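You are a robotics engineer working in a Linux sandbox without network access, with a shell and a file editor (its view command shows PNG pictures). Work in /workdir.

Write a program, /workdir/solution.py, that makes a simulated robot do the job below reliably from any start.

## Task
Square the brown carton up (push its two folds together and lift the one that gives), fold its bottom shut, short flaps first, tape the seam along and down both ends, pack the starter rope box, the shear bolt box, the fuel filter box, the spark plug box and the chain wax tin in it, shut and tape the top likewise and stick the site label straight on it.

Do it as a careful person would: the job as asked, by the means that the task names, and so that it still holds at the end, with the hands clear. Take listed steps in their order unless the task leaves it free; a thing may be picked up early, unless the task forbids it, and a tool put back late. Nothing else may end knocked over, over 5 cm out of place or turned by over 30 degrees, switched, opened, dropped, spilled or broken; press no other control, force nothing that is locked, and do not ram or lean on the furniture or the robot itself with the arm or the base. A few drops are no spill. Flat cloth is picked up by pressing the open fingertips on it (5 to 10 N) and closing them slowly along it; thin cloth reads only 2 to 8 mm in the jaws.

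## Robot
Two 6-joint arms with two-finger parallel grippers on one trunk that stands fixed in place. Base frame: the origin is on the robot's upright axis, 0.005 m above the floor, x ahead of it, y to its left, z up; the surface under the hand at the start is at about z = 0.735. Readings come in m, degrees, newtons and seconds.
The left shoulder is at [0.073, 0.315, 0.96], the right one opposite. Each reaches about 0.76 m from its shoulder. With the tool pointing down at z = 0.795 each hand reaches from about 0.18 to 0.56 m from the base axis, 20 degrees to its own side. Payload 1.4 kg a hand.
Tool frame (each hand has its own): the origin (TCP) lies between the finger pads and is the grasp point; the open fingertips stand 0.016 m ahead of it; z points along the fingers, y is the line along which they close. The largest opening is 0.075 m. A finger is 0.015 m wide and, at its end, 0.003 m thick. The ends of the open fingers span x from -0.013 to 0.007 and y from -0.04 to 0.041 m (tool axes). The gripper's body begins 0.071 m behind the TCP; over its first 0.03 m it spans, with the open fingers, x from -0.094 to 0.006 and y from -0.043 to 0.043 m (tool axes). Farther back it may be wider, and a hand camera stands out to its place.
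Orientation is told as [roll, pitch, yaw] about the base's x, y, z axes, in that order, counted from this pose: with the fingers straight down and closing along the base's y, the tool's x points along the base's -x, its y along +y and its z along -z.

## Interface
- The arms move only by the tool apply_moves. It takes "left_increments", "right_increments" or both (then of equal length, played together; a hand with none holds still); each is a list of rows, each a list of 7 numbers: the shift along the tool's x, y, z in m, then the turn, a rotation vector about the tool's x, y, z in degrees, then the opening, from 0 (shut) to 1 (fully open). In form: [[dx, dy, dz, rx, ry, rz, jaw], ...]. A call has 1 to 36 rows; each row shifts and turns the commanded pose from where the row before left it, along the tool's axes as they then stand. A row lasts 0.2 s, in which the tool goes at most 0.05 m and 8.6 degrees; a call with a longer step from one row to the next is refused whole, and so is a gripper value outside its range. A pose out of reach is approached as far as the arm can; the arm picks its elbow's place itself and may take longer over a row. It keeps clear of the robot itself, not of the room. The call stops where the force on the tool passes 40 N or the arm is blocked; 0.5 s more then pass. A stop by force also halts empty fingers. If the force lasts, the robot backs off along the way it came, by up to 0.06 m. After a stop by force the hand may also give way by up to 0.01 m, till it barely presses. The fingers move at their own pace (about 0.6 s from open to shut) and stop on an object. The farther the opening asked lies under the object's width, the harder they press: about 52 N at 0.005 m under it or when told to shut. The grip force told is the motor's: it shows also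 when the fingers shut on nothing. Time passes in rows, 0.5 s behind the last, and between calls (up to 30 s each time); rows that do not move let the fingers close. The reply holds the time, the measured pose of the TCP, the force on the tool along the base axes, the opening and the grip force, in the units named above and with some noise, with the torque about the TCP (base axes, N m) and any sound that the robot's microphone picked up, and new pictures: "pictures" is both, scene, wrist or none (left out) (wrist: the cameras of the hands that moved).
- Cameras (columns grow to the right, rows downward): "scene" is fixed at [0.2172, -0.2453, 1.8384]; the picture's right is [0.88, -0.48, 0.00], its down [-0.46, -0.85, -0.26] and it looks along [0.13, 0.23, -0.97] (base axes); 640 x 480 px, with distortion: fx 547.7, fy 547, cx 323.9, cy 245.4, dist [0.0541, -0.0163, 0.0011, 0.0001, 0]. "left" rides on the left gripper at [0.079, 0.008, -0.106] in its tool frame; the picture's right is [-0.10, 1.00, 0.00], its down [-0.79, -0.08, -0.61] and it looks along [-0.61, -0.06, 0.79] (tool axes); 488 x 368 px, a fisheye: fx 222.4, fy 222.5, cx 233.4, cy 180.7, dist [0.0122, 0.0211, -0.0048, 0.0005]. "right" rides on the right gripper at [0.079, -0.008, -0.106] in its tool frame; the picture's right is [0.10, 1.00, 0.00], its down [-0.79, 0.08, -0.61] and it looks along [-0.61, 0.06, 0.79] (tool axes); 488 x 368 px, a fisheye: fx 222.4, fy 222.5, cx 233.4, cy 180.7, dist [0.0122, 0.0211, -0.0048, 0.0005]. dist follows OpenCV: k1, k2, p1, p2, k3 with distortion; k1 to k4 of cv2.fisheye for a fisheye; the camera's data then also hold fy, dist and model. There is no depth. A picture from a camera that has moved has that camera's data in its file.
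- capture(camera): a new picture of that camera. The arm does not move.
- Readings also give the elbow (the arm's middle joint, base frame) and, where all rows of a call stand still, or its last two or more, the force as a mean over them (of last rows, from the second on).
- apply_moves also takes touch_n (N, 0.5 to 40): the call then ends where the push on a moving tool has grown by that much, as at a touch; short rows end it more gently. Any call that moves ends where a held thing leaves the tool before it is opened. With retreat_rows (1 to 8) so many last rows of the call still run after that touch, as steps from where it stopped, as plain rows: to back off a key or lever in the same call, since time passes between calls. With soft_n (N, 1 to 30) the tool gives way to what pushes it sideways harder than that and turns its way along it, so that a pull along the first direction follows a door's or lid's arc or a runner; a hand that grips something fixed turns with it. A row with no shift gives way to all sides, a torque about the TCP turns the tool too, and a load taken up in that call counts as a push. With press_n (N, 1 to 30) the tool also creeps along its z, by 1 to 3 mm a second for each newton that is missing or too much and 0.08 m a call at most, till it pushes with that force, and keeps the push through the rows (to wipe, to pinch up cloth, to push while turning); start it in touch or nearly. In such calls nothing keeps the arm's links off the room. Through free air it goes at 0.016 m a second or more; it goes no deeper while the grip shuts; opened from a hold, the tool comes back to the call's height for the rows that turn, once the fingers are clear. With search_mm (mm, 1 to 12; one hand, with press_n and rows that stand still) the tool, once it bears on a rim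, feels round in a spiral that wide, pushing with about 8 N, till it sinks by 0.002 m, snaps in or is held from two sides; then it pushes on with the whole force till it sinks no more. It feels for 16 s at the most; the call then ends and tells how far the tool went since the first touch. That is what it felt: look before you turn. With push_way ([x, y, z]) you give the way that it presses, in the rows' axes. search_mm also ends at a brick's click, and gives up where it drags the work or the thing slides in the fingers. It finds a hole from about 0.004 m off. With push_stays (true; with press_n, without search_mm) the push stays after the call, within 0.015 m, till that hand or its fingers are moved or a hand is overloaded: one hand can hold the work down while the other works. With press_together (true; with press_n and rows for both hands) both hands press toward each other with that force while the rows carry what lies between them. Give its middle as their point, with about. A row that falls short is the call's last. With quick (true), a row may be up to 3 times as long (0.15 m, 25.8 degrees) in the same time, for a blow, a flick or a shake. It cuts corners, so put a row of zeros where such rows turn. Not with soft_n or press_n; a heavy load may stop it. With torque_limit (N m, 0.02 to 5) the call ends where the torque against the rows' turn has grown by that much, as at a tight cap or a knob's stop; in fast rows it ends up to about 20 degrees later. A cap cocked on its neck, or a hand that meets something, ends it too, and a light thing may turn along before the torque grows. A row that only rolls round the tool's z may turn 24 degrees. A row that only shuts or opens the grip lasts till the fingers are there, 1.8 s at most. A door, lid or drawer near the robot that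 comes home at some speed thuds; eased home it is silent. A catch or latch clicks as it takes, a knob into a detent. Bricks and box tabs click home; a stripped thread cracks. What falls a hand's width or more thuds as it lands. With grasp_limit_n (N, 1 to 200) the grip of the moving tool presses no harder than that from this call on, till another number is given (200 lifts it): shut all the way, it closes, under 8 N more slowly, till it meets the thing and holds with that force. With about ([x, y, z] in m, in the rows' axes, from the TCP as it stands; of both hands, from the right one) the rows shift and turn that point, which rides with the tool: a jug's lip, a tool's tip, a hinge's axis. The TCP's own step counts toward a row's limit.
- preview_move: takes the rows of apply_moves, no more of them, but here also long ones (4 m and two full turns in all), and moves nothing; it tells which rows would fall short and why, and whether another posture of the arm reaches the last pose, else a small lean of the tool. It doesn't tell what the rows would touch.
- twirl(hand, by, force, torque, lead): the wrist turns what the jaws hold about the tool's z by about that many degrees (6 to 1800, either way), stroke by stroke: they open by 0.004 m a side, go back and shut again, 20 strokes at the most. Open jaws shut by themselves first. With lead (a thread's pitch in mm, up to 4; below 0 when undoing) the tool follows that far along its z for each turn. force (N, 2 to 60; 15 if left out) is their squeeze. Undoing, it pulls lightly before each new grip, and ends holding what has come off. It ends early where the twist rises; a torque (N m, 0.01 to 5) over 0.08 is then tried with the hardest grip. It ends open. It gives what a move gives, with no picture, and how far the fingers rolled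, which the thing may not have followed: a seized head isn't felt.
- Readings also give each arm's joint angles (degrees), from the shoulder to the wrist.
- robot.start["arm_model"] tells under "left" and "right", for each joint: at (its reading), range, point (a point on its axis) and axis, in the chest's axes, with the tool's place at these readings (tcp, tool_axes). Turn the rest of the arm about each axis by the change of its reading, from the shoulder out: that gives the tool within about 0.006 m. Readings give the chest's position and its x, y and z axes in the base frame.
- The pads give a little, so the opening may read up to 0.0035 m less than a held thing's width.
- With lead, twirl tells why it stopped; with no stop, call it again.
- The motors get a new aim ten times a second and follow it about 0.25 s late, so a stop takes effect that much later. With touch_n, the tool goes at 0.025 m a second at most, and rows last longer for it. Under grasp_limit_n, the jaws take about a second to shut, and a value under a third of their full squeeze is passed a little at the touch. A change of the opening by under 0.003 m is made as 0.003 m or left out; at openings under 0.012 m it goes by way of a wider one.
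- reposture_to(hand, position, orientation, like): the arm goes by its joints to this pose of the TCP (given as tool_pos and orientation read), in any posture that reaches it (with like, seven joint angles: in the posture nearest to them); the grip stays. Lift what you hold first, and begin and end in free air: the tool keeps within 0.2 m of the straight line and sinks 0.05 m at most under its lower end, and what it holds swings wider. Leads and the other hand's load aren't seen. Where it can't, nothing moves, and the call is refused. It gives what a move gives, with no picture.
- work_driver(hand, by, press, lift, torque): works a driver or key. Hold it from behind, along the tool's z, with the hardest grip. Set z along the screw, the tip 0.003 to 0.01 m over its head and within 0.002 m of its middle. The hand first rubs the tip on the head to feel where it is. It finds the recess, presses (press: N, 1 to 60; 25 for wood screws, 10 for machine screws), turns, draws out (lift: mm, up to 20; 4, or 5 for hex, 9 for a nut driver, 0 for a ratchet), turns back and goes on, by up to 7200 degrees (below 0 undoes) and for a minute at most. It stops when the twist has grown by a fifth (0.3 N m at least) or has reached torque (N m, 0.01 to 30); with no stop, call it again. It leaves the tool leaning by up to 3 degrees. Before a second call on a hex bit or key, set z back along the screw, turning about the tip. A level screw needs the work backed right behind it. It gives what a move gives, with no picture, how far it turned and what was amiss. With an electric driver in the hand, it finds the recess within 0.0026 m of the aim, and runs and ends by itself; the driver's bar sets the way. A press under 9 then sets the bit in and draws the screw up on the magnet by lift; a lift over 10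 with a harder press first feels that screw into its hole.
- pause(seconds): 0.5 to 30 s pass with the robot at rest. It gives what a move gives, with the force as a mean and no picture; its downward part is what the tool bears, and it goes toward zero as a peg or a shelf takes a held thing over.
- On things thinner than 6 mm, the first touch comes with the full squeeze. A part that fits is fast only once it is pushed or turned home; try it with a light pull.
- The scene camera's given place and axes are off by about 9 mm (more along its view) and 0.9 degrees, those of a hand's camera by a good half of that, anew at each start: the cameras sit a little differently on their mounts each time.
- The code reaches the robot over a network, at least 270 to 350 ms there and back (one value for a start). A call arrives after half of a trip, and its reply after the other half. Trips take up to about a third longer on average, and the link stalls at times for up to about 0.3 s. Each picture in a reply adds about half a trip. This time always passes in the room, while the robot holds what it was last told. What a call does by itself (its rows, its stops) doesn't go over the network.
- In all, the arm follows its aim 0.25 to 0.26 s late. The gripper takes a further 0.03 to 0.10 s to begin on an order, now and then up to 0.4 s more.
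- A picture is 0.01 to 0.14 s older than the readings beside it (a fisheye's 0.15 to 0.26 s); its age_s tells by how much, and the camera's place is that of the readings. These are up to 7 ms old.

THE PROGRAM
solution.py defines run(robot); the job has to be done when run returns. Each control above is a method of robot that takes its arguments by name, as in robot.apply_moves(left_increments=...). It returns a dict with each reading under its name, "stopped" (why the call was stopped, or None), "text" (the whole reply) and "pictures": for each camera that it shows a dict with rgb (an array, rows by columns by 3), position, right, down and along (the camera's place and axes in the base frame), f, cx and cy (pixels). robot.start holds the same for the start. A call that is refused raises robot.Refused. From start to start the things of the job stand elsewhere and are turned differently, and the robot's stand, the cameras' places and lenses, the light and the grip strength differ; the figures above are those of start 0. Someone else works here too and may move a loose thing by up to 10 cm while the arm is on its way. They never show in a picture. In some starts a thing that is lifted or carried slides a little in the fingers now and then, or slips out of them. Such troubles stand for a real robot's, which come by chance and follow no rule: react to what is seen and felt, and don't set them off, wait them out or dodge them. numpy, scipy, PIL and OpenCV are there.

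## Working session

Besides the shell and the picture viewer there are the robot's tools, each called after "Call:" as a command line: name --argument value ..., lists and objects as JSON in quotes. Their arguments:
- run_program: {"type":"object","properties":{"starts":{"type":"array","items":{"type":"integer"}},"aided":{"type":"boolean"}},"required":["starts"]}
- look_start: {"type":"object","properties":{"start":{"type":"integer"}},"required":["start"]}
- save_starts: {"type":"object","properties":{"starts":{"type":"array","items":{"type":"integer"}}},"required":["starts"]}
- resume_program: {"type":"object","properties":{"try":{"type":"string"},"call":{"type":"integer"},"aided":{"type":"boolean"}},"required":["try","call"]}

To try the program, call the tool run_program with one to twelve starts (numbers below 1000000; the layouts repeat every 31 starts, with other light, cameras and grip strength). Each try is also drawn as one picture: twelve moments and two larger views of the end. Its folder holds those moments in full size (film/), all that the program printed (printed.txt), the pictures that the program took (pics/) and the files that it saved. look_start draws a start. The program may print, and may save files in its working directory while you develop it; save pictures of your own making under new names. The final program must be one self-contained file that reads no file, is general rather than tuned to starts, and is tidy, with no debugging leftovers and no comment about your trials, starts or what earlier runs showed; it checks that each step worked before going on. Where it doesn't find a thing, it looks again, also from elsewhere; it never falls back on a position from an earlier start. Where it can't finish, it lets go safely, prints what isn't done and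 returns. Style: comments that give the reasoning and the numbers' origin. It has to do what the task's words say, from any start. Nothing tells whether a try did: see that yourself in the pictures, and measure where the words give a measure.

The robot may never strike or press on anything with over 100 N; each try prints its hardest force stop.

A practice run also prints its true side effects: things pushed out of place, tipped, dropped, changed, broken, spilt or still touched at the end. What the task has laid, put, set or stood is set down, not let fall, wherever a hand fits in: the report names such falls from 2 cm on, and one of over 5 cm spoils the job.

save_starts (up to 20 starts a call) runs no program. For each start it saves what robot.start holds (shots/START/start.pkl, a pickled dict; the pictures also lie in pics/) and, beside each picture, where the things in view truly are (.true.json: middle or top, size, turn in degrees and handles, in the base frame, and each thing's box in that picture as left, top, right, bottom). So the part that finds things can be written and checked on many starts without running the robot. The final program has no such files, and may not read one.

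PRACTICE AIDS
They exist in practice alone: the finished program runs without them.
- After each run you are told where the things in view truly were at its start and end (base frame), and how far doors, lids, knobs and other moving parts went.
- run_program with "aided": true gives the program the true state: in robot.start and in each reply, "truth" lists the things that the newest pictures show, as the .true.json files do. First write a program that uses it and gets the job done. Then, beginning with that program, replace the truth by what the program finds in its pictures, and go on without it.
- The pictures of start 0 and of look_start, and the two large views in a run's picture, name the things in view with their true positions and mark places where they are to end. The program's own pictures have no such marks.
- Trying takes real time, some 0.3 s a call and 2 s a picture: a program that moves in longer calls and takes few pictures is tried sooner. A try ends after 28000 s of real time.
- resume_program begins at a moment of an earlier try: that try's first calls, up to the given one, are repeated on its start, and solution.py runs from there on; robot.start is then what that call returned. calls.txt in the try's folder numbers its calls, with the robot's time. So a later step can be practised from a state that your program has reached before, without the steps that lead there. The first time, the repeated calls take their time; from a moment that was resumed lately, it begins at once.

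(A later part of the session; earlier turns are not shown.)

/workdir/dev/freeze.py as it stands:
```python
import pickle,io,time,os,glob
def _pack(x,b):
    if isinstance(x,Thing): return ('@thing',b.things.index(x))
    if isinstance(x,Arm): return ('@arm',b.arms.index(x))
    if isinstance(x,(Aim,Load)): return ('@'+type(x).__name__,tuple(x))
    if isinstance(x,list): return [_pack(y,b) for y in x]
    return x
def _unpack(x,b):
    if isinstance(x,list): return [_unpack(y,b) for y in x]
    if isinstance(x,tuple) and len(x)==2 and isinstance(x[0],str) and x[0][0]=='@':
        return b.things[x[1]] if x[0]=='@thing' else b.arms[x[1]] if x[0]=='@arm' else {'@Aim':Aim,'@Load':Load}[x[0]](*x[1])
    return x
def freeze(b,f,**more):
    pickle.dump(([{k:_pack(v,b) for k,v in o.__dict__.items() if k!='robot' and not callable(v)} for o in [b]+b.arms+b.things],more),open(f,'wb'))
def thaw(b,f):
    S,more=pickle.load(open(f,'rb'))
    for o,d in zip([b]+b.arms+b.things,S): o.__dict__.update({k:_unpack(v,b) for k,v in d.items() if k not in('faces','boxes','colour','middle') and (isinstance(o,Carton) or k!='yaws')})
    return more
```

```bash
cd /workdir; cat src/d_shapes.py src/f_things.py src/g_bench.py
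```

```text
# ---------------------------------------------------------------- shapes (measured in pictures)

def prism(outline, low, high):
    """The four-cornered faces of an upright prism over a convex outline."""
    count = len(outline)
    rings = [np.c_[outline, np.full(count, z)] for z in (low, high)]
    faces = [[rings[0][i - 1], rings[0][i], rings[1][i], rings[1][i - 1]] for i in range(count)]
    faces += [ring[[i, i + 1, -i - 2, -i - 1]] for ring in rings for i in range(count // 2 - 1)]
    return np.array(faces)


def rectangle(x0, x1, y0, y1):
    return np.array([[x0, y0], [x1, y0], [x1, y1], [x0, y1]])


def circle(x, y, radius, count=12):
    angles = np.arange(count) * 360 / count
    return np.c_[x + radius * cos(angles), y + radius * sin(angles)]


def sheet(x0, x1, y0, y1, z=0.0):
    return np.c_[rectangle(x0, x1, y0, y1), np.full(4, z)][None]


def block(x0, x1, y0, y1, z0, z1, pose=np.eye(4)):
    """An obstacle: the pose of its middle and its half sizes."""
    low, high = np.array([x0, y0, z0]), np.array([x1, y1, z1])
    return pose @ shift(*(low + high) / 2), (high - low) / 2


def balls_along(a, b, radius, spacing=None):
    count = int(norm(np.subtract(b, a)) / (spacing or radius)) + 2
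    return np.c_[np.linspace(a, b, count), np.full(count, radius)]


def balls_round(faces, spacing=0.02):
    """Small balls along the faces' edges."""
    balls = [balls_along(face[i - 1], face[i], 0.001, spacing) for face in faces for i in range(4)]
    return np.unique(np.vstack(balls).round(4), axis=0)


def balls_on(blocks):
    cube = prism(rectangle(-1, 1, -1, 1), -1, 1)[:4]
    return balls_round(np.vstack([apply(pose, cube * half) for pose, half in blocks]), 0.03)


def moved(pose, balls):
    """Balls (x, y, z, radius) carried by one pose or by each of an array of poses."""
    centres = balls[:, :3] @ pose[..., :3, :3].mT + pose[..., None, :3, 3]
    return np.concatenate([centres, np.broadcast_to(balls[:, 3:], centres[..., :1].shape)], -1)


def distance_to(blocks, balls):
    """The least gap between any of the blocks and each set of balls."""
    least = np.ones(balls.shape[:-2])
    for pose, half in blocks:
        out = np.abs((balls[..., :3] - pose[:3, 3]) @ pose[:3, :3]) - half
        gaps = norm(np.maximum(out, 0)) + np.minimum(out.max(-1), 0) - balls[..., 3]
        least = np.minimum(least, gaps.min(-1))
    return least


# A finger is a wedge: its sections' height over the tip, extent along -x, and thickness.
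FINGER = np.vstack([sheet(-width, 0.006, 0, thick, TIP - height) for height, width, thick in [
    (0, 0.009, 0.003), (0.01, 0.016, 0.004), (0.02, 0.025, 0.006), (0.03, 0.035, 0.009),
    (0.042, 0.047, 0.015), (0.055, 0.062, 0.022), (0.07, 0.088, 0.032)]])
PALM = prism(circle(-0.044, 0, 0.052), TIP - 0.1, TIP - 0.07)
FINGER_BALLS = balls_round(FINGER, 0.025)
PALM_BALLS = np.vstack([
    balls_round(PALM[:12], 0.03),
    balls_along([-0.044, 0, -0.08], -WRIST_TO_TCP, 0.033),  # motors
    balls_along([-0.01, 0, -0.125], [0.07, 0, -0.125], 0.012),  # the camera's stalk
    [[0.086, 0, -0.115, 0.026]]])  # the camera
# The robot's beam, mast and shoulders, with the distance that it keeps from them.
CHEST = [block(-0.15, 0.17, -0.43, 0.43, 0.03, 0.115), block(-0.12, 0.1, -0.07, 0.07, -0.7, 1),
         block(0, 0.13, 0.24, 0.36, 0, 0.28), block(0, 0.13, -0.36, -0.24, 0, 0.28)]


def body_balls(frames):
    """Balls that outline palm, wrist and forearm."""
    return np.concatenate([
        moved(frames[..., 6, :, :], PALM_BALLS),
        moved(frames[..., 3, :, :], balls_along([0, 0, 0], WRIST_LINK * Z, 0.042)),
        moved(frames[..., 2, :, :], balls_along([-0.04, 0, 0], FOREARM * Z, 0.042))], -2)


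def arm_balls(frames, gap, load=Load()):
    """The same with the fingers and what they hold."""
    finger = FINGER_BALLS + [0, gap / 2, 0, 0]
    front = np.vstack([finger, finger * [1, -1, 1, 1], load.balls])
    return np.concatenate([moved(frames[..., 6, :, :], front), body_balls(frames)], -2)


def arm_blocks(frames, gap, load):
    """An arm as an obstacle for the other one."""
    half = gap / 2
    in_tool = [block(-0.035, 0.006, -half - 0.009, half + 0.009, -0.014, TIP),
               block(-0.065, 0.006, -half - 0.025, half + 0.025, -0.054, -0.014),
               block(-0.096, 0.008, -0.052, 0.052, -0.084, -0.05),
               block(-0.077, -0.011, -0.033, 0.033, -0.2, -0.084),
               block(-0.01, 0.11, -0.025, 0.025, -0.14, -0.09), *load.blocks]
    return ([(frames[6] @ pose, size) for pose, size in in_tool]
            + [block(-0.04, 0.04, -0.04, 0.04, -0.03, length + 0.03, frames[k])
               for k, length in ((2, FOREARM), (3, WRIST_LINK))])


# The carton: the walls' lengths between their hinges (on the inner faces) and their height, the
# flaps' depth, and the card. Short flaps are hinged one card lower, so that they lie underneath.
LONG, SHORT, HEIGHT, FLAP, CARD = 0.22, 0.15, 0.101, 0.075, 0.004
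AJAR = 4.5  # flat, its walls meet at 2 degrees; pictures tell that angle to about 2 degrees


def carton_walls(corner=90.0):
    """Each wall's frame (x along it, y inward, z along the tube) and length, about the middle.
    In order: at -y, +x, +y and -x. corner is the angle at the fold between the last and first."""
    half = LONG / 2 * X, SHORT / 2 * np.array([cos(corner), sin(corner), 0])
    return [(placed(*-half[1], 0), LONG), (placed(*half[0], corner), SHORT),
            (placed(*half[1], 180), LONG), (placed(*-half[0], 180 + corner), SHORT)]


def carton_panels(corner, flaps):
    """Frame, length and depth (along z) of the walls, the four flaps at +z and those at -z."""
    panels = []
    for k, (wall, length) in enumerate(carton_walls(corner)):
        rim = HEIGHT / 2 - CARD * (k % 2)
        panels += [(wall @ shift(z=-rim), length + CARD, 2 * rim)]
        panels += [(wall @ turn(Y, 180 * end) @ shift(z=rim) @ turn(X, -flaps[k + 4 * end]),
                    length - 0.006, FLAP) for end in (0, 1)]
    return panels


def carton_faces(corner, flaps):
    return np.array([apply(pose, [[-length / 2, y, 0], [length / 2, y, 0],
                                  [length / 2, y, depth], [-length / 2, y, depth]])
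                     for pose, length, depth in carton_panels(corner, flaps) for y in (0, -CARD)])


def resting(pose, tilt, faces):
    """The frame of a tilted shape that rests on the table at a pose."""
    return pose @ shift(z=-apply(tilt, faces)[..., 2].min()) @ tilt


# The things to pack: colour and size. The tin is round.
GOODS = {"starter rope box": ("blue", (0.08, 0.054, 0.024)),
         "shear bolt box": ("red", (0.07, 0.048, 0.03)),
         "fuel filter box": ("green", (0.078, 0.04, 0.038)),
         "spark plug box": ("yellow", (0.088, 0.026, 0.026)),
         "chain wax tin": ("orange", (0.054, 0.054, 0.035))}

# The tape gun as it lies on its side plate: x from the handle to the roller, z up from its middle.
GUN_HALF = 0.029
HANDLE_Y = -0.0176
ROLLER, ROLLER_RADIUS = np.array([0.142, -0.051, 0]), 0.012
GUN_HANDLE = prism(rectangle(-0.15, -0.022, HANDLE_Y - 0.011, HANDLE_Y + 0.011), -0.014, 0.013)
GUN_ROLL = prism(circle(0.039, 0.0075, 0.054), -0.025, 0.024)
GUN_BOXES = [(-0.1535, -0.02, HANDLE_Y - 0.011, HANDLE_Y + 0.011, -GUN_HALF, GUN_HALF),
             (-0.016, 0.094, -0.048, 0.0625, -GUN_HALF, GUN_HALF),
             (0.094, 0.154, -0.063, -0.01, -GUN_HALF, GUN_HALF)]

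# The label about its middle, x along it and away from the robot, and the feeder under it.
LABEL_HALF = np.array([0.057, 0.038])
LABEL_SHEET = sheet(-LABEL_HALF[0], LABEL_HALF[0], -LABEL_HALF[1], LABEL_HALF[1])
FEEDER_HEIGHT = 0.0755
FEEDER_BOXES = [(-0.033, 0.085, -0.06, 0.06, -FEEDER_HEIGHT, 0), (-0.057, 0, -0.045, 0.045, -0.015, 0)]

# The table's top about its middle; the leaflet, which leans back, about the middle of its foot.
TABLE_HALF = np.array([0.35, 0.65])
TABLE_TOP = sheet(-TABLE_HALF[0], TABLE_HALF[0], -TABLE_HALF[1], TABLE_HALF[1], -0.003)
LEAFLET_SHEET = apply(turn(Y, -62), sheet(0, 0.3, -0.21, 0.21))
LEAFLET_BOXES = [(0.035 * k, 0.2, -0.21, 0.21, 0, 0.067 * (k + 1)) for k in range(4)]


# ---------------------------------------------------------------- the things on the table

class Thing:
    """A rigid thing that lies on the table: how it looks, the room it takes, and where it is."""

    def __init__(self, name, colour, faces, boxes, yaws, height=0.0):
        self.name, self.colour, self.faces, self.boxes = name, colour, faces, boxes
        self.yaws = yaws  # the ways it may lie
        self.height = height  # of its frame over the table
        self.pose = None  # while it is not found yet, or in a hand

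    def blocks(self):
        return [] if self.pose is None else [block(*box, self.pose) for box in self.boxes]

    def facing(self, tool):
        return self.pose

    def as_load(self, tool, weight=0.0, centre=(0, 0, 0)):
        """What a tool that grasps the thing from this pose will carry."""
        seat = inv(tool) @ self.facing(tool)
        blocks = [block(*box, seat) for box in self.boxes]
        return Load(weight, apply(seat, centre), seat, blocks, balls_on(blocks))

    def fit_at(self, views, x, y, yaw):
        def model(v):
            return {self.colour: apply(placed(v[0], v[1], self.height, v[2]), self.faces)}
        return fit(views, model, [x, y, yaw], [0.02, 0.02, 12 if len(self.yaws) > 1 else 1e-3])

    def take(self, values):
        self.pose = placed(*values[:2], self.height, values[2])

    def accept(self, found):
        good = found.match > 0.55 and found.shown > 100
        if good:
            self.take(found.values)
        return good

    def refit(self, views):
        """Correct the pose by views in which the thing should be about where it was."""
        return self.accept(self.fit_at(views, *self.pose[:2, 3], yaw_of(self.pose)))

    def fits_on(self, views, free):
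        level = self.height + self.faces[..., 2].mean()
        plan = np.where(free, from_above(views, self.colour, level), -1)
        return [self.fit_at(views, x, y, yaw)
                for score, x, y, yaw in likely_places(plan, self.faces, self.yaws)[:3] if score > 0.15]

    def search(self, views, free):
        """Look for the thing on all the free cells of the ground plan."""
        fits = self.fits_on(views, free)
        return bool(fits) and self.accept(max(fits, key=lambda found: found.match))


class Good(Thing):
    """One of the things to pack; its frame is in the middle of its foot."""

    def __init__(self, name, colour, size):
        self.size = length, width, height = size
        self.round = length == width
        box = (-length / 2, length / 2, -width / 2, width / 2, 0, height)
        outline = circle(0, 0, length / 2) if self.round else rectangle(*box[:4])
        super().__init__(name, colour, prism(outline, 0, height), [box],
                         [0] if self.round else range(0, 180, 15))

    def facing(self, tool):
        """Of its poses that look alike, the one whose y is nearest to the tool's."""
        off = wrap(yaw_of(tool @ turn(Z, 90)) - 90 - yaw_of(self.pose))
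        return self.pose @ turn(Z, off if self.round else 180 * (abs(off) > 90))


class Carton(Thing):
    """The carton, with its frame on the table under its middle. It changes shape: corner is the
    angle between its walls, flaps how far each is folded in, and tilt how it rests."""

    name, colour, yaws, height, pose = "carton", "card", range(-135, -40, 5), 0.0, None

    def __init__(self):
        self.corner, self.flaps, self.tilt = 2.0, np.zeros(8), turn(X, 90)

    def shape(self, corner, flaps):
        faces = apply(self.tilt, carton_faces(corner, flaps))
        return faces - faces[..., 2].min() * Z

    @property
    def faces(self):
        return self.shape(self.corner, self.flaps)

    @property
    def boxes(self):
        return [np.c_[self.faces.min((0, 1)), self.faces.max((0, 1))].ravel()]

    @property
    def body(self):
        """The frame in its middle."""
        return resting(self.pose, self.tilt, carton_faces(self.corner, self.flaps))

    @property
    def top(self):
        """The frame between the hinges of the standing carton's upper long flaps."""
        return self.body @ shift(z=HEIGHT / 2)

    def blocks(self):
        if self.pose is None:
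            return []
        return [block(-length / 2, length / 2, -CARD, 0, 0, depth, self.body @ pose)
                for pose, length, depth in carton_panels(self.corner, self.flaps)]

    def fit_at(self, views, x, y, yaw):
        def model(v):
            return {"card": apply(placed(v[0], v[1], 0, v[2]),
                                  self.shape(v[3], np.r_[v[4:], self.flaps[4:]]))}
        return fit(views, model, [x, y, yaw, self.corner, *self.flaps[:4]],
                   [0.03, 0.03, 10, 10, *(2 + self.flaps[:4] / 10)], FROM_AFAR)

    def take(self, values):
        super().take(values)
        self.corner, self.flaps[:4] = values[3] if values[3] > AJAR else 2.0, values[4:]
        self.yaws = values[2] + np.arange(-80, 81, 8)

    def fits_on(self, views, free):
        """Until it is tipped up, it may have opened by any angle."""
        believed, fits = self.corner, []
        opening = self.pose is not None and np.allclose(self.tilt, turn(X, 90))
        for self.corner in (2, 25, 55, 85) if opening else [believed]:
            fits += super().fits_on(views, free)
            fits += [self.fit_at(views, *self.pose[:2, 3], yaw_of(self.pose))] if opening else []
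        self.corner = believed
        return fits


# ---------------------------------------------------------------- looking and finding ways

AMPLE = 0.015  # more clearance than this is no better: a hand gets within about 5 mm of its aim
Choice = namedtuple("Choice", "score option")


def room(arm, path, blocks, load=None):
    """The least clearance along a path of aims; a degree from a joint's stop counts as 1.5 mm.
    Only the fingers and what they hold may touch the table."""
    q, margin = arm.joints_for(np.array([aim.pose for aim in path]))
    if margin.min() < 0:
        return -1.0
    frames = arm.links(q)
    gap = max(arm.gap if aim.gap is None else aim.gap for aim in path)
    return min(0.0015 * margin.min(), (body_balls(frames) @ [0, 0, 1, -1]).min() + 0.005,
               distance_to(blocks, arm_balls(frames, gap, load or arm.load)).min())


def rate(options, room_for):
    """Of (cost, option) pairs, the one with the most room beyond its cost."""
    chosen = Choice(-1.0, None)
    for cost, option in sorted(options, key=lambda pair: pair[0]):
        if AMPLE - cost <= chosen.score:
            break
        spare = min(room_for(option), AMPLE)
        if spare > 0 and spare - cost > chosen.score:
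            chosen = Choice(spare - cost, option)
    return chosen


def choose(options, room_for, what):
    option = rate(options, room_for).option
    if option is None:
        raise Failed(f"there is no room to {what}")
    return option


def choose_path(arm, options, blocks, what, load=None):
    return choose(options, lambda path: room(arm, path, blocks, load), what)


def best_room(arm, options, blocks, load=None):
    """The room along the best of some paths."""
    path = rate(options, lambda path: room(arm, path, blocks, load)).option
    return room(arm, path, blocks, load) if path else -1.0


def blocks_at(arm, aim):
    return arm_blocks(arm.links(arm.joints_for(aim.pose)[0]), aim.gap or 0, arm.load)


def carried(change, path):
    """A path that has gone along with a thing's change of pose."""
    return [aim._replace(pose=change @ aim.pose, force=change[:3, :3] @ aim.force) for aim in path]


class Bench(Rig):
    """The robot at its table, with all that lies on it."""

    def __init__(self, robot):
        super().__init__(robot)
        self.table = None
        self.leaflet = Thing("leaflet", "white", LEAFLET_SHEET, LEAFLET_BOXES, range(-30, 31, 10))
        self.carton = Carton()
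        self.gun = Thing("tape gun", "gun", np.vstack([GUN_HANDLE, GUN_ROLL]), GUN_BOXES,
                         range(-70, 71, 10), GUN_HALF)
        self.label = Thing("label", "white", LABEL_SHEET, FEEDER_BOXES, range(-60, 61, 10),
                           FEEDER_HEIGHT)
        self.goods = [Good(name, *looks) for name, looks in GOODS.items()]
        self.things = [self.leaflet, self.carton, self.gun, self.label, *self.goods]
        self.dice = np.random.default_rng(0)

    def obstacles(self, *but):
        return CHEST + [each for thing in self.things if thing not in but for each in thing.blocks()]

    def fixtures(self):
        """What has to stay where it is."""
        return self.obstacles(self.carton, *self.goods)

    def other(self, arm):
        return self.arms[arm is self.left]

    def other_arm(self, arm, aim=None):
        """The other arm as obstacles: where it is, or at an aim."""
        return blocks_at(self.other(arm), aim or self.other(arm).aim)

    def on_table(self, points):
        """How far points are inside the table's rim."""
        inside = np.asarray(points)[..., :2] - self.table[:2, 3]
        return (TABLE_HALF - np.abs(inside @ self.table[:2, :2])).min(-1)

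    def route(self, arm, goal, blocks):
        """Joint angles that lead to an aim round the blocks: the shortest way through poses
        scattered above the straight one, of which only as many legs are checked as need be."""
        blocks = blocks + [block(-2, 2, -2, 2, -1, 0)]
        gap = max(arm.gap, goal.gap or 0)
        ends = np.array([arm.aim.pose, goal.pose])
        q = arm.joints_for(ends)[0]
        near = arm.links(q[0] + (q[1] - q[0]) * self.dice.random((150, 1))
                         + self.dice.normal(0, 15, (150, 6)))[:, -1]
        near[:, 2, 3] += self.dice.uniform(0, 0.3, 150)
        nodes, margin = arm.joints_for(np.vstack([*(shift(z=z) @ ends for z in (0.05, 0.12, 0.2)), near]))
        nodes = np.vstack([q, nodes[margin > 6]])

        def clearance(joints):
            return distance_to(blocks, arm_balls(arm.links(joints), gap, arm.load))

        # A swing keeps 3 cm clear of things, except near its ends where they are closer.
        spare = clearance(q)

        def clear(joints):
            needed = np.minimum(spare - 0.003 + 0.0005 * norm(joints[:, None] - q), 0.03).min(1)
            return clearance(joints) >= needed

        nodes = nodes[clear(nodes)]
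        cost, checked = norm((nodes[:, None] - nodes) * SWEEP) + 10, set()
        while len(checked) < 300:
            before, chain = dijkstra(cost, indices=0, return_predecessors=True)[1], [1]
            while chain[0] > 0:
                chain.insert(0, before[chain[0]])
            if chain[0] < 0:
                break
            legs = [leg for leg in zip(chain, chain[1:]) if leg not in checked]
            if not legs:
                return nodes[chain[1:]]
            a, b = legs[0]
            checked.add((a, b))
            if not clear(np.linspace(nodes[a], nodes[b], int(cost[a, b] / 4))).all():
                cost[a, b] = cost[b, a] = np.inf
        raise Failed(f"the {arm.name} arm finds no free way")

    def travel(self, goals):
        """Take arms through free air to their aims: together if they stay apart, else in turn."""
        for arm, goal in goals.items():
            if goal.gap is not None:
                arm.aim = arm.aim._replace(gap=goal.gap)
        if len(goals) == 2:
            ways = eased({arm: self.route(arm, goals[arm], self.obstacles()) for arm in goals})
            left, right = (arm.links(ways[arm]) for arm in self.arms)
            if all(distance_to(arm_blocks(a, OPENING, self.left.load),
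                               arm_balls(b, OPENING, self.right.load)) > 0.03
                   for a, b in zip(left, right)):
                self.swing(ways)
                return
        for arm in sorted(goals, key=lambda arm: -room(arm, [goals[arm]], self.other_arm(arm))):
            self.swing(eased({arm: self.route(arm, goals[arm], self.obstacles() + self.other_arm(arm))}))

    def viewpoint(self, arm, point, distance, blocks, aside=0.0):
        """A pose from which a hand's camera, on its own side of a point, looks down at it."""
        way = np.degrees(np.arctan2(*(point - arm.shoulder[:3, 3])[1::-1])) - arm.side * (15 + aside)
        options = []
        for yaw, pitch, further in itertools.product(range(-40, 41, 20), (-10, 5, 20, 35, 50),
                                                     (1, 0.8, 1.2, 1.5)):
            # The middle of what the fingers leave of the picture is 20 degrees off their line.
            pose = (hand(point, way + yaw, pitch) @ turn(Y, -20) @ shift(z=-distance * further)
                    @ turn(Y, 20) @ shift(*FINGERTIP - arm.mount[:3, 3]))
            options.append(((abs(yaw) + abs(pitch - 25)) / 4000 + abs(further - 1) / 50, Aim(pose)))
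        return rate(options, lambda aim: room(arm, [aim], blocks) - 0.015).option or arm.aim

    def views_of(self, point, arms, distance=0.36, aside=0.0):
        goals = {}
        for arm in arms:
            # An arm that stays, or whose pose is chosen already, is in the way of this one.
            beside = self.other_arm(arm, *goals.values()) if goals or len(arms) == 1 else []
            goals[arm] = self.viewpoint(arm, point, distance, self.obstacles() + beside, aside)
        self.travel(goals)
        return self.look(arms)

    def stand_by(self, arm, keep_out):
        """Take an arm out of the other one's way, to where it sees the carton."""
        blocks = self.obstacles() + keep_out + self.other_arm(arm)
        self.travel({arm: self.viewpoint(arm, self.carton.body[:3, 3], 0.36, blocks, 15)})

    def seen_in(self, thing, views):
        """Whether the views show a thing, where it was or elsewhere; its pose is then set."""
        if thing.pose is not None and thing.refit(views):
            return True
        # The gun and the leaflet have the colours of several other things.
        cells = np.dstack([GROUND, np.zeros(GROUND.shape) + 0.01])[:, :, None]
        alike = [each for other in (self.gun, self.leaflet) if other is not thing
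                 for each in other.blocks()]
        return thing.search(views, (self.on_table(GROUND) > -0.03) & (distance_to(alike, cells) > 0))

    def find(self, thing, views=()):
        """Locate a thing in the views at hand; failing that, look at it, and then all round."""
        if views and self.seen_in(thing, views):
            return
        arms = [arm for arm in self.arms if not arm.load.blocks]
        if thing.pose is not None:
            for distance, aside in ((0.38, 0), (0.45, -25)):
                views = self.views_of(apply(thing.pose, thing.faces.mean((0, 1))), arms, distance, aside)
                if self.seen_in(thing, views):
                    return
        views = []
        for arm in arms:
            for x, y in ((0.45, 0.05), (0.6, 0.3), (0.55, 0.55), (0.35, 0.45)):
                views += self.views_of(np.array([x, y * arm.side, 0]), [arm], 0.4, -15)
        if not self.seen_in(thing, views):
            raise Failed(f"the {thing.name} is nowhere to be seen")

    def reach_for(self, thing, plan):
        """Bring hands to the start of the paths that plan() gives, and return these paths as they
        have to run for where the thing is seen from there: it may have been moved meanwhile."""
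        for _ in range(4):
            paths, before = plan(), thing.pose
            self.travel({arm: path[0] for arm, path in paths.items()})
            views = self.look(list(paths))
            if not thing.refit(views):
                self.find(thing, views)
            elif (np.abs(change_of(before, thing.pose)) < [0.012] * 3 + [6] * 3).all():
                return {arm: carried(thing.pose @ inv(before), path) for arm, path in paths.items()}
        raise Failed(f"the {thing.name} is not where the hands expect it")

    def both_reach_for(self, options, what):
        """The same for both hands at the carton, each by the best of its options(arm)."""
        return self.reach_for(self.carton, lambda: {
            arm: choose_path(arm, options(arm), self.obstacles(self.carton), what) for arm in self.arms})

    def survey(self):
        """Look all round, calibrate arms and cameras, and find the table and all that is on it."""
        views = []
        for q in SURVEY:
            self.swing(eased({arm: [q] for arm in self.arms}), gap=0)
            views += self.look()
        points = calibrate(views, self.arms)
        for arm in self.arms:
            arm.grey = balance([view for view in views if view.arm is arm])
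        _, x, y, yaw = likely_places(from_above(views, "table", 0), TABLE_TOP, range(-24, 25, 3))[0]
        top = fit(views, lambda v: {"table": apply(nudge(v), TABLE_TOP)}, [x, y, 0, 0, 0, yaw],
                  [0.05, 0.05, 0.01, 1, 1, 3], FROM_AFAR)
        if top.match < 0.4:
            raise Failed("the table's rim is not to be seen")
        self.table = placed(*top.values[:2], 0, top.values[5])
        for arm in self.arms:
            arm.shoulder = self.table @ inv(nudge(top.values)) @ arm.shoulder
            arm.aim = arm.aim._replace(pose=arm.pose)
        for view in views:
            view.place()
        # Nothing on the table but the leaflet is higher than the feeder.
        high = points[(self.on_table(points) > 0) & (np.abs(points[:, 2] - 0.18) < 0.09)]
        self.leaflet.pose = placed(*np.median(high, axis=0)[:2], 0, yaw) @ shift(-0.09, -0.02)
        for _ in range(3):
            self.leaflet.take(self.leaflet.fit_at(views, *self.leaflet.pose[:2, 3],
                                                  yaw_of(self.leaflet.pose)).values)
        for thing in [thing for thing in self.things[1:] if not self.seen_in(thing, views)]:
            self.find(thing)
```

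```bash
cd /workdir; cat src/h_carrying.py src/j_handling.py src/z_run.py; cat dev/mk.py; cat dev/hook.py 2>/dev/null | head -120
```

```text
# ---------------------------------------------------------------- taking and putting down

GENTLE_GRIP = 12  # newtons; a light box is spoilt by a hard grip


def persist(step, *arguments, tries=3):
    """Do a step that starts from what it sees; try again if it fails."""
    for left in reversed(range(tries)):
        try:
            return step(*arguments)
        except Failed as trouble:
            if not left:
                raise
            print(f"Once more, since {trouble}.")
            back_off(arguments[0])


def back_off(bench):
    """Draw the empty hands back along their fingers, and up."""
    for arm in bench.arms:
        if not arm.load.blocks:
            ways = [(cost, [Aim(shift(z=up) @ arm.pose @ shift(z=-back))]) for cost, back, up in
                    ((0, 0.05, 0.04), (0.002, 0.06, 0), (0.002, 0, 0.06), (0.01, 0.02, 0.01))]
            path = rate(ways, lambda path: room(arm, path, CHEST)).option
            if path:
                bench.move({arm: path}, speed=0.06)


def take(bench, arm, thing, plan, width, force, weight, centre):
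    """Grasp a thing at the end of the path that plan() gives, and lift it."""
    path = bench.reach_for(thing, lambda: {arm: plan()})[arm]
    bench.move({arm: path}, speed=0.08)
    bench.move({arm: [path[-1]._replace(gap=0)]}, grasp_limit_n=force)
    if abs(arm.gap - width) > 0.007:
        bench.move({arm: path[::-1]}, speed=0.06)
        raise Failed(f"the grasp missed the {thing.name}")
    arm.load = thing.as_load(arm.pose, weight, centre)
    thing.pose = None
    bench.move({arm: [Aim(shift(z=0.05) @ path[-1].pose)]}, speed=0.06)


def grasps_of(good, arm):
    """Paths that put the jaws across a box's width, or across the tin, with their tips low."""
    gap = min(good.size[1] + 0.022, OPENING)
    outward = np.degrees(np.arctan2(*(good.pose - arm.shoulder)[1::-1, 3]))
    yaws = outward + np.arange(-75, 76, 25) if good.round else yaw_of(good.pose) + np.array([0, 180])
    for yaw, pitch, lean in itertools.product(yaws, (0, 12, 24, 36, 48, -12), (0, -8, 8, -16, 16)):
        pose = hand(good.pose[:3, 3] + 0.007 * Z, yaw, pitch, lean) @ shift(-0.012 * sin(pitch))
        yield (abs(pitch) / 6000 + abs(lean) / 2000 + abs(wrap(yaw - outward)) / 1e5,
               [Aim(shift(z=0.05) @ pose @ shift(z=-0.035), gap), Aim(shift(z=0.05) @ pose, gap),
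                Aim(pose, gap)])


def lowering(pose, load, gap):
    """The path that sets a load down at a pose, with the gap to which the jaws will open."""
    return [Aim(shift(z=height) @ pose @ inv(load.seat), gap) for height in (0.06, 0.01, -0.001)]


def take_good(bench, arm, good, room_after):
    """Take a thing to pack by a grasp for which room_after(load) says that it can be put down."""
    def plan():
        blocks = bench.obstacles(good) + bench.other_arm(arm)

        def room_for(path):
            spare = room(arm, path, blocks)
            return min(spare, room_after(good.as_load(path[-1].pose))) if spare > 0 else spare

        return choose(grasps_of(good, arm), room_for, f"take the {good.name} and put it down")

    take(bench, arm, good, plan, good.size[1], GENTLE_GRIP, 0.7, good.size[2] / 2 * Z)


def set_down(bench, arm, thing, path):
    """Follow a path with the jaws shut, open them at its end and go back along it."""
    bench.travel({arm: Aim(path[0].pose)})
    bench.move({arm: [Aim(aim.pose) for aim in path]}, speed=0.06)
    thing.pose, arm.load = arm.pose @ arm.load.seat, Load()
    thing.pose = placed(*thing.pose[:2, 3], thing.height, yaw_of(thing.pose))
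    bench.move({arm: [Aim(path[-1].pose), path[-1], *path[::-1]]}, speed=0.08)


def parking_places(bench, arm, good, keep_out):
    """Free places for a thing to pack; near ones, where it is easy to take again, cost least."""
    blocks, outline = bench.obstacles(good), balls_on([block(*good.boxes[0])])
    for way, far, yaw in itertools.product(range(-30, 91, 3), np.arange(0.2, 0.63, 0.02), (0, -35, 35)):
        pose = placed(*arm.shoulder[:2, 3], 0, way * arm.side) @ placed(far, 0, 0, yaw)
        around = moved(pose, outline)
        if (bench.on_table(around).min() > 0.015 and distance_to(blocks, around) > 0.03
                and distance_to(keep_out, around) > 0.02):
            yield norm(pose[:3, 3] - good.pose[:3, 3]) / 100 + max(far - 0.44, 0) / 30 + abs(yaw) / 3e4, pose


def park(bench, good, keep_out):
    arm = bench.right if good.round else bench.left
    gap = min(good.size[1] + 0.016, OPENING)
    places = list(parking_places(bench, arm, good, keep_out))

    def ways(load):
        return [(cost, lowering(pose, load, gap)) for cost, pose in places]

    take_good(bench, arm, good, lambda load: best_room(arm, ways(load), bench.obstacles(good), load))
    set_down(bench, arm, good, choose_path(arm, ways(arm.load), bench.obstacles(), "put it down"))
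    bench.find(good, bench.look([arm]))
    if in_the_way(good, keep_out):
        raise Failed(f"the {good.name} is still in the way")


def in_the_way(good, keep_out):
    return distance_to(keep_out, balls_on(good.blocks())) < 0.008


def make_way(bench, keep_out):
    for good in bench.goods:
        if in_the_way(good, keep_out):
            persist(park, bench, good, keep_out)


# ---------------------------------------------------------------- tipping and turning the carton

def ahead(pose):
    """A pose turned by quarter turns until its x points most nearly away from the robot."""
    return pose @ turn(Z, -90 * round(yaw_of(pose) / 90))


def tipping_paths(carton, goal, arm):
    """Two fingertips hold the carton by its side walls, nearer than its middle, so that its own
    weight swings it over. It rolls as if on its far edge, which is meanwhile carried to the goal."""
    start = ahead(carton.pose)
    far, wide, high = apply(inv(start) @ carton.pose, carton.faces).max((0, 1))
    middle = carton.body[2, 3]
    wide -= SHORT / 2 * abs(cos(carton.corner)) * (wide > LONG / 2)
    for first, last, lean in itertools.product((60, 45, 30, 15), (-30, -15, 0, 15), (56, 64)):
        def at(angle, lift, force, out=0.0):
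            edge = shift(z=lift) @ between(start @ shift(far), goal @ shift(-middle),
                                           np.interp(angle, [8, 65], [0, 1]))
            tip = apply(turn(Y, angle), [-far - 0.03, arm.side * (wide + 0.002 + out), middle])
            pitch = np.interp(angle, [0, 80], [first, last + 300 * out])
            return Aim(edge @ shift(*tip) @ turn(Y, -pitch) @ hand([0, 0, 0], -arm.side * 90, lean), 0,
                       -arm.side * force * edge[:3, 1] + 0.5 * Z * (lift > 0))
        yield (75 + last - first) / 1e4 + abs(lean - 56) / 4000, [
            at(0, 0.07, 0, 0.05), at(0, 0, 0, 0.02), at(0, 0, 0), at(0, 0, 5),
            *(at(angle, 0.02, 5) for angle in np.linspace(8, 72, 7)),
            at(78, 0.002, 5), at(90, -0.001, 5), at(90, -0.001, 0), at(90, 0, 0, 0.03),
            at(90, 0.04, 0, 0.06)]


def tip_over(bench, goal):
    """Roll the carton a quarter turn away from the robot."""
    carton = bench.carton
    bench.move(bench.both_reach_for(lambda arm: tipping_paths(carton, goal, arm), "tip the carton"),
               speed=0.08)
    carton.tilt = turn(Y, 90) @ inv(ahead(carton.pose)) @ carton.pose @ carton.tilt
    carton.pose = goal
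    if abs(carton.tilt[2, 2]) > 0.5:  # it stands: its ends are renamed so that +z is up
        if carton.tilt[2, 2] < 0:
            carton.tilt, carton.flaps = carton.tilt @ turn(Y, 180), np.roll(carton.flaps, 4)
            carton.corner = 180 - carton.corner
        carton.pose, carton.tilt = goal @ carton.tilt, np.eye(4)
    bench.find(carton)


def turning_paths(top, goal, arm):
    """One hand pinches an upright long flap and takes the carton's top to the goal."""
    for side, along, back, pitch in itertools.product((1, -1), (0, 0.03, -0.03), (0, 180), (25, 10, 40)):
        grasp = hand([along, side * (SHORT + CARD) / 2, 0.04], back, pitch)
        carry = [Aim(between(top, goal, share) @ shift(z=0.004) @ grasp, 0) for share in np.linspace(0, 1, 7)]
        yield abs(along) / 20 + abs(pitch - 25) / 1e4, [
            Aim(top @ shift(z=0.09) @ grasp, 0.04), Aim(top @ grasp, 0.04), *carry,
            Aim(goal @ grasp, 0), *[Aim(goal @ grasp, 0.04)] * 3, Aim(goal @ shift(z=0.08) @ grasp, 0.04)]


def turn_to(bench, goal):
    """Bring the standing carton to a pose by one of its long flaps."""
    carton = bench.carton

    def plan():
        blocks = bench.obstacles(carton)
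        options = [(cost + abs(wrap(yaw_of(goal) + half - yaw_of(carton.pose))) / 1e4, (arm, path))
                   for arm in bench.arms for half in (0, 180) for cost, path in
                   turning_paths(carton.top, goal @ placed(0, 0, carton.top[2, 3], half), arm)]
        arm, path = choose(options, lambda option: room(*option, blocks), "turn the carton")
        bench.stand_by(bench.other(arm), [each for aim in path for each in blocks_at(arm, aim)])
        return {arm: path}

    (arm, path), = bench.reach_for(carton, plan).items()
    bench.move({arm: path[:2]}, speed=0.08)
    bench.move({arm: [path[1]._replace(gap=0)]}, grasp_limit_n=30)
    LOG('gap', arm.name, arm.gap)
    bench.move({arm: path[2:]}, speed=0.08)
    carton.pose = path[-2].pose @ inv(path[1].pose) @ carton.pose
    bench.find(carton, bench.look())


# ---------------------------------------------------------------- folding the flaps

def on_flap(top, arm, half, angle, force, pitch, yaw, out=0.0):
    """A fingertip 55 mm up the outer face of the flap on an arm's side, pushing square to it."""
    flap = top @ shift(y=arm.side * half) @ turn(X, arm.side * angle)
    tip = apply(flap, [0, arm.side * (CARD + out + 0.0075 * abs(cos(pitch + angle))), 0.054])
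    return Aim(hand(tip, yaw_of(top) - arm.side * yaw, pitch), 0, -arm.side * force * flap[:3, 1])


def short_flap_paths(top, arm):
    """Bent right down into the carton, the short flaps spring back to level. The hands lean out
    so far that they clear each other."""
    for yaw in (88, 80):
        def at(angle, force, out=0.0):
            pitch = np.interp(angle, [30, 90, 140, 170], [40, 36, 23, 10])
            return on_flap(top @ shift(z=-CARD), arm, LONG / 2, angle, force, pitch, yaw, out)
        yield (88 - yaw) / 2000, [
            off(at(0, 0, 0.06), 0.05 * Z), at(0, 0, 0.02), at(0, 0),
            *(at(angle, min(1 + angle / 12, 4.5)) for angle in range(10, 171, 20)),
            at(150, 1), at(125, 0), at(100, 0), at(75, 0), at(40, 0, 0.03), at(0, 0, 0.03)]


def long_flap_paths(top, arm):
    for yaw in (75, 90, 60):
        def at(angle, force, out=0.0):
            return on_flap(top, arm, SHORT / 2, angle, force, np.interp(angle, [45, 80], [40, 50]), yaw, out)
        yield abs(yaw - 75) / 5000, [
            off(at(0, 0, 0.06), 0.05 * Z), at(0, 0, 0.02), at(0, 0),
            *(at(angle, min(2 + angle / 6, 8)) for angle in range(10, 91, 10)), at(90, 10),
            at(75, 2), at(55, 0), at(40, 0, 0.03), at(0, 0, 0.05)]


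def fold_short_flaps(bench):
    carton = bench.carton
    bench.move(bench.both_reach_for(lambda arm: short_flap_paths(ahead(carton.top), arm),
                                    "fold the short flaps"), speed=0.06)
    carton.flaps[[1, 3]] = 90
    bench.find(carton, bench.look())


def fold_long_flaps(bench):
    carton = bench.carton
    bench.move(bench.both_reach_for(lambda arm: long_flap_paths(ahead(carton.top), arm),
                                    "fold the long flaps"), speed=0.05)
    carton.flaps[[0, 2]] = 48
    bench.find(carton, bench.look())


# ---------------------------------------------------------------- the job

STEPS = [("look round", Bench.survey),
         ("make room", make_room),
         ("square the carton up", square_up),
         ("tip", lambda b: tip_over(b, placed(.38, -.1, 0, -5))),
         ("short", fold_short_flaps),
         ("turn", lambda b: turn_to(b, placed(.38, -.12, 0, 10))),
         ("long", fold_long_flaps)]


def run(robot):
    bench = Bench(robot)
    for name, step in STEPS:
        step(bench)
# mk.py [from=RUN_startS:STEP] [stop=K] [dbg=N] [x=extra.py]  -> solution.py (dev build)
import sys,glob,pickle
A=dict(a.split('=') for a in sys.argv[1:]);C={k:int(v) for k,v in A.items() if k in('stop','dbg','split')}
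if 'cams' in A: C['cams']=A['cams']
if 'from' in A:
    r,k=A['from'].split(':');r,s=r.split('_');d=glob.glob('/workdir/runs/%03d_start%s'%(int(r),s))[0];C['src']=d+'/state%02d.pkl'%int(k);C['first']=int(A.get('first',k))
    print('resume',d.split('/')[-1],pickle.load(open(C['src'],'rb'))[1]['n'])
s=''.join(open(f).read() for f in sorted(glob.glob('/workdir/src/*.py')))+'\nCFG=%r\n'%C+open('/workdir/dev/freeze.py').read()+open('/workdir/dev/hook.py').read()+(open(A['x']).read() if 'x' in A else '')
compile(s,'solution.py','exec');open('/workdir/solution.py','w').write(s)

# ======== dev hook
np.set_printoptions(precision=3,suppress=True,linewidth=220)
class G: n=0;t=0;b=None;f=None;truth={};seen={};views=[]
def LOG(*a):
    if G.f is None: G.f=open('log.txt','w')
    print(*['%.4g'%x if isinstance(x,float) else x for x in a],file=G.f,flush=True)
def TRUE():
    S=G.seen
    return ' '.join('%s=%d'%(''.join(w[0] for w in n.split()),t['now']) for n,t in sorted(S.items()) if 'now' in t and abs(t['now'])>2 and n not in('back wall','right wall'))+''.join(' %s=%s %d'%(n[:5],S[n]['centre'][:2],S[n]['yaw']) for n in ('brown carton',) if n in S)
def STATE(b,arms=None):
    return ' '.join('|%s e%s %.0fd F%s g%d'%(a.name[0],((apply(a.pose,a.aim.at)-apply(a.aim.pose,a.aim.at))*1e3).round().astype(int),norm(change_of(a.pose,a.aim.pose)[3:]),a.felt.round().astype(int),a.gap*1e3) for a in arms or b.arms)
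def DBG(tag,level=1):
    b=G.b
    if level<=CFG.get('dbg',1):
        r=_call(b,'apply_moves',**{a.name+'_increments':[[0]*6+[float(a.aim.gap/OPENING)]] for a in b.arms},pictures=CFG.get('cams','both'))
        for a in b.arms:
            if a.name in r['pictures']: View(r['pictures'][a.name],a,b.arms)
    LOG('  >',tag,'#%d t=%.0f'%(G.n,G.t),STATE(b),TRUE())
_call0=Rig.call
def _call(s,control,**k):
    G.n+=1
    r=_call0(s,control,**k);G.t=r['t']
    G.seen={t['name'].replace('brown carton ',''):t for t in r.get('truth',[])};G.truth.update(G.seen)
    odd={a:v for a,v in r.items() if not a.startswith(('left_','right_','chest','left joints','right joints','stopped ')) and a not in('t','text','truth','pictures','stops so far') and v}
    if 'scene' in (r.get('pictures') or {}): os.makedirs('views',exist_ok=True);pickle.dump(dict(r['pictures']['scene']),open('views/%03d_scene.pkl'%G.n,'wb'))
    if odd: LOG('  !! #%d'%G.n,odd,STATE(s))
    return r
Rig.call=_call
_move=Rig.move
def _mv(s,paths,speed=.12,rest=0,**k):
    n=CFG.get('split',0);L=max(map(len,paths.values()))
    if not n or speed>.2 or L<=n: return _move(s,paths,speed,rest,**k)
    h=''
    for i in range(0,L,n):
        r=_move(s,{a:p[i:i+n] or p[-1:] for a,p in paths.items()},speed,rest*(i+n>=L),**k);h+=r['heard'];DBG('%d/%d'%(min(i+n,L),L))
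    return dict(r,heard=h)
Rig.move=_mv
_vinit=View.__init__
def _vi(s,*a):
    _vinit(s,*a);s.n=G.n;os.makedirs('views',exist_ok=True)
    pickle.dump(dict(s.__dict__,arm=s.arm.name,states={a.name:x for a,x in s.states.items()}),open('views/%03d_%s.pkl'%(G.n,s.arm.name),'wb'))
View.__init__=_vi
_acc=Thing.accept
def _ac(s,f):
    old=s.pose;r=_acc(s,f)
    if G.n>18 or not r: LOG('  fit #%d'%G.n,s.name,'' if r else 'NO',f.values[:2],np.round(f.values[2:]).astype(int),'m%.2f %d'%(f.match,f.shown),'' if old is None else 'd%s'%np.round(np.r_[(f.values[:2]-old[:2,3])*1e3,wrap(f.values[2]-yaw_of(old))]).astype(int),TRUE() if s.name=='carton' else '')
    return r
Thing.accept=_ac
_finit=Failed.__init__
def _fi(s,*a): _finit(s,*a);LOG('  FAILED #%d'%G.n,*a)
Failed.__init__=_fi
def run(robot):
    import traceback
    first=0;src=CFG.get('src')
    if src:
        class R0: start=pickle.load(open('/workdir/shots/0/start.pkl','rb'))
        b=Bench(R0);b.robot=robot;m=thaw(b,src);G.n=m['n'];first=CFG['first'];G.truth=m.get('truth',{})
    else: b=Bench(robot)
    G.b=b
    try:
        for k,(name,step) in enumerate(STEPS):
            if k<first: continue
            freeze(b,'state%02d.pkl'%k,n=G.n,truth=G.truth)
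            if k>=CFG.get('stop',99): break
            LOG('== %d %s #%d t=%.0f'%(k,name,G.n,G.t));step(b)
        else: freeze(b,'state%02d.pkl'%(k+1),n=G.n,truth=G.truth)
        if 'extra' in globals(): extra(b);freeze(b,'state99.pkl',n=G.n,truth=G.truth)
        LOG('== END #%d t=%.0f'%(G.n,G.t))
    except Exception as e:
        LOG(traceback.format_exc() if not isinstance(e,Failed) else ' <- '.join('%s:%d'%(x.name,x.lineno) for x in traceback.extract_tb(e.__traceback__)[::-1]));freeze(b,'fail.pkl',n=G.n,truth=G.truth);print('FAIL',e)
        CFG['dbg']=9;DBG('fail')
```

```bash
cd /workdir; python3 dev/mk.py from=43_20:2 stop=3 dbg=2 split=2 cams=both
```

```text
resume 043_start20 31
```

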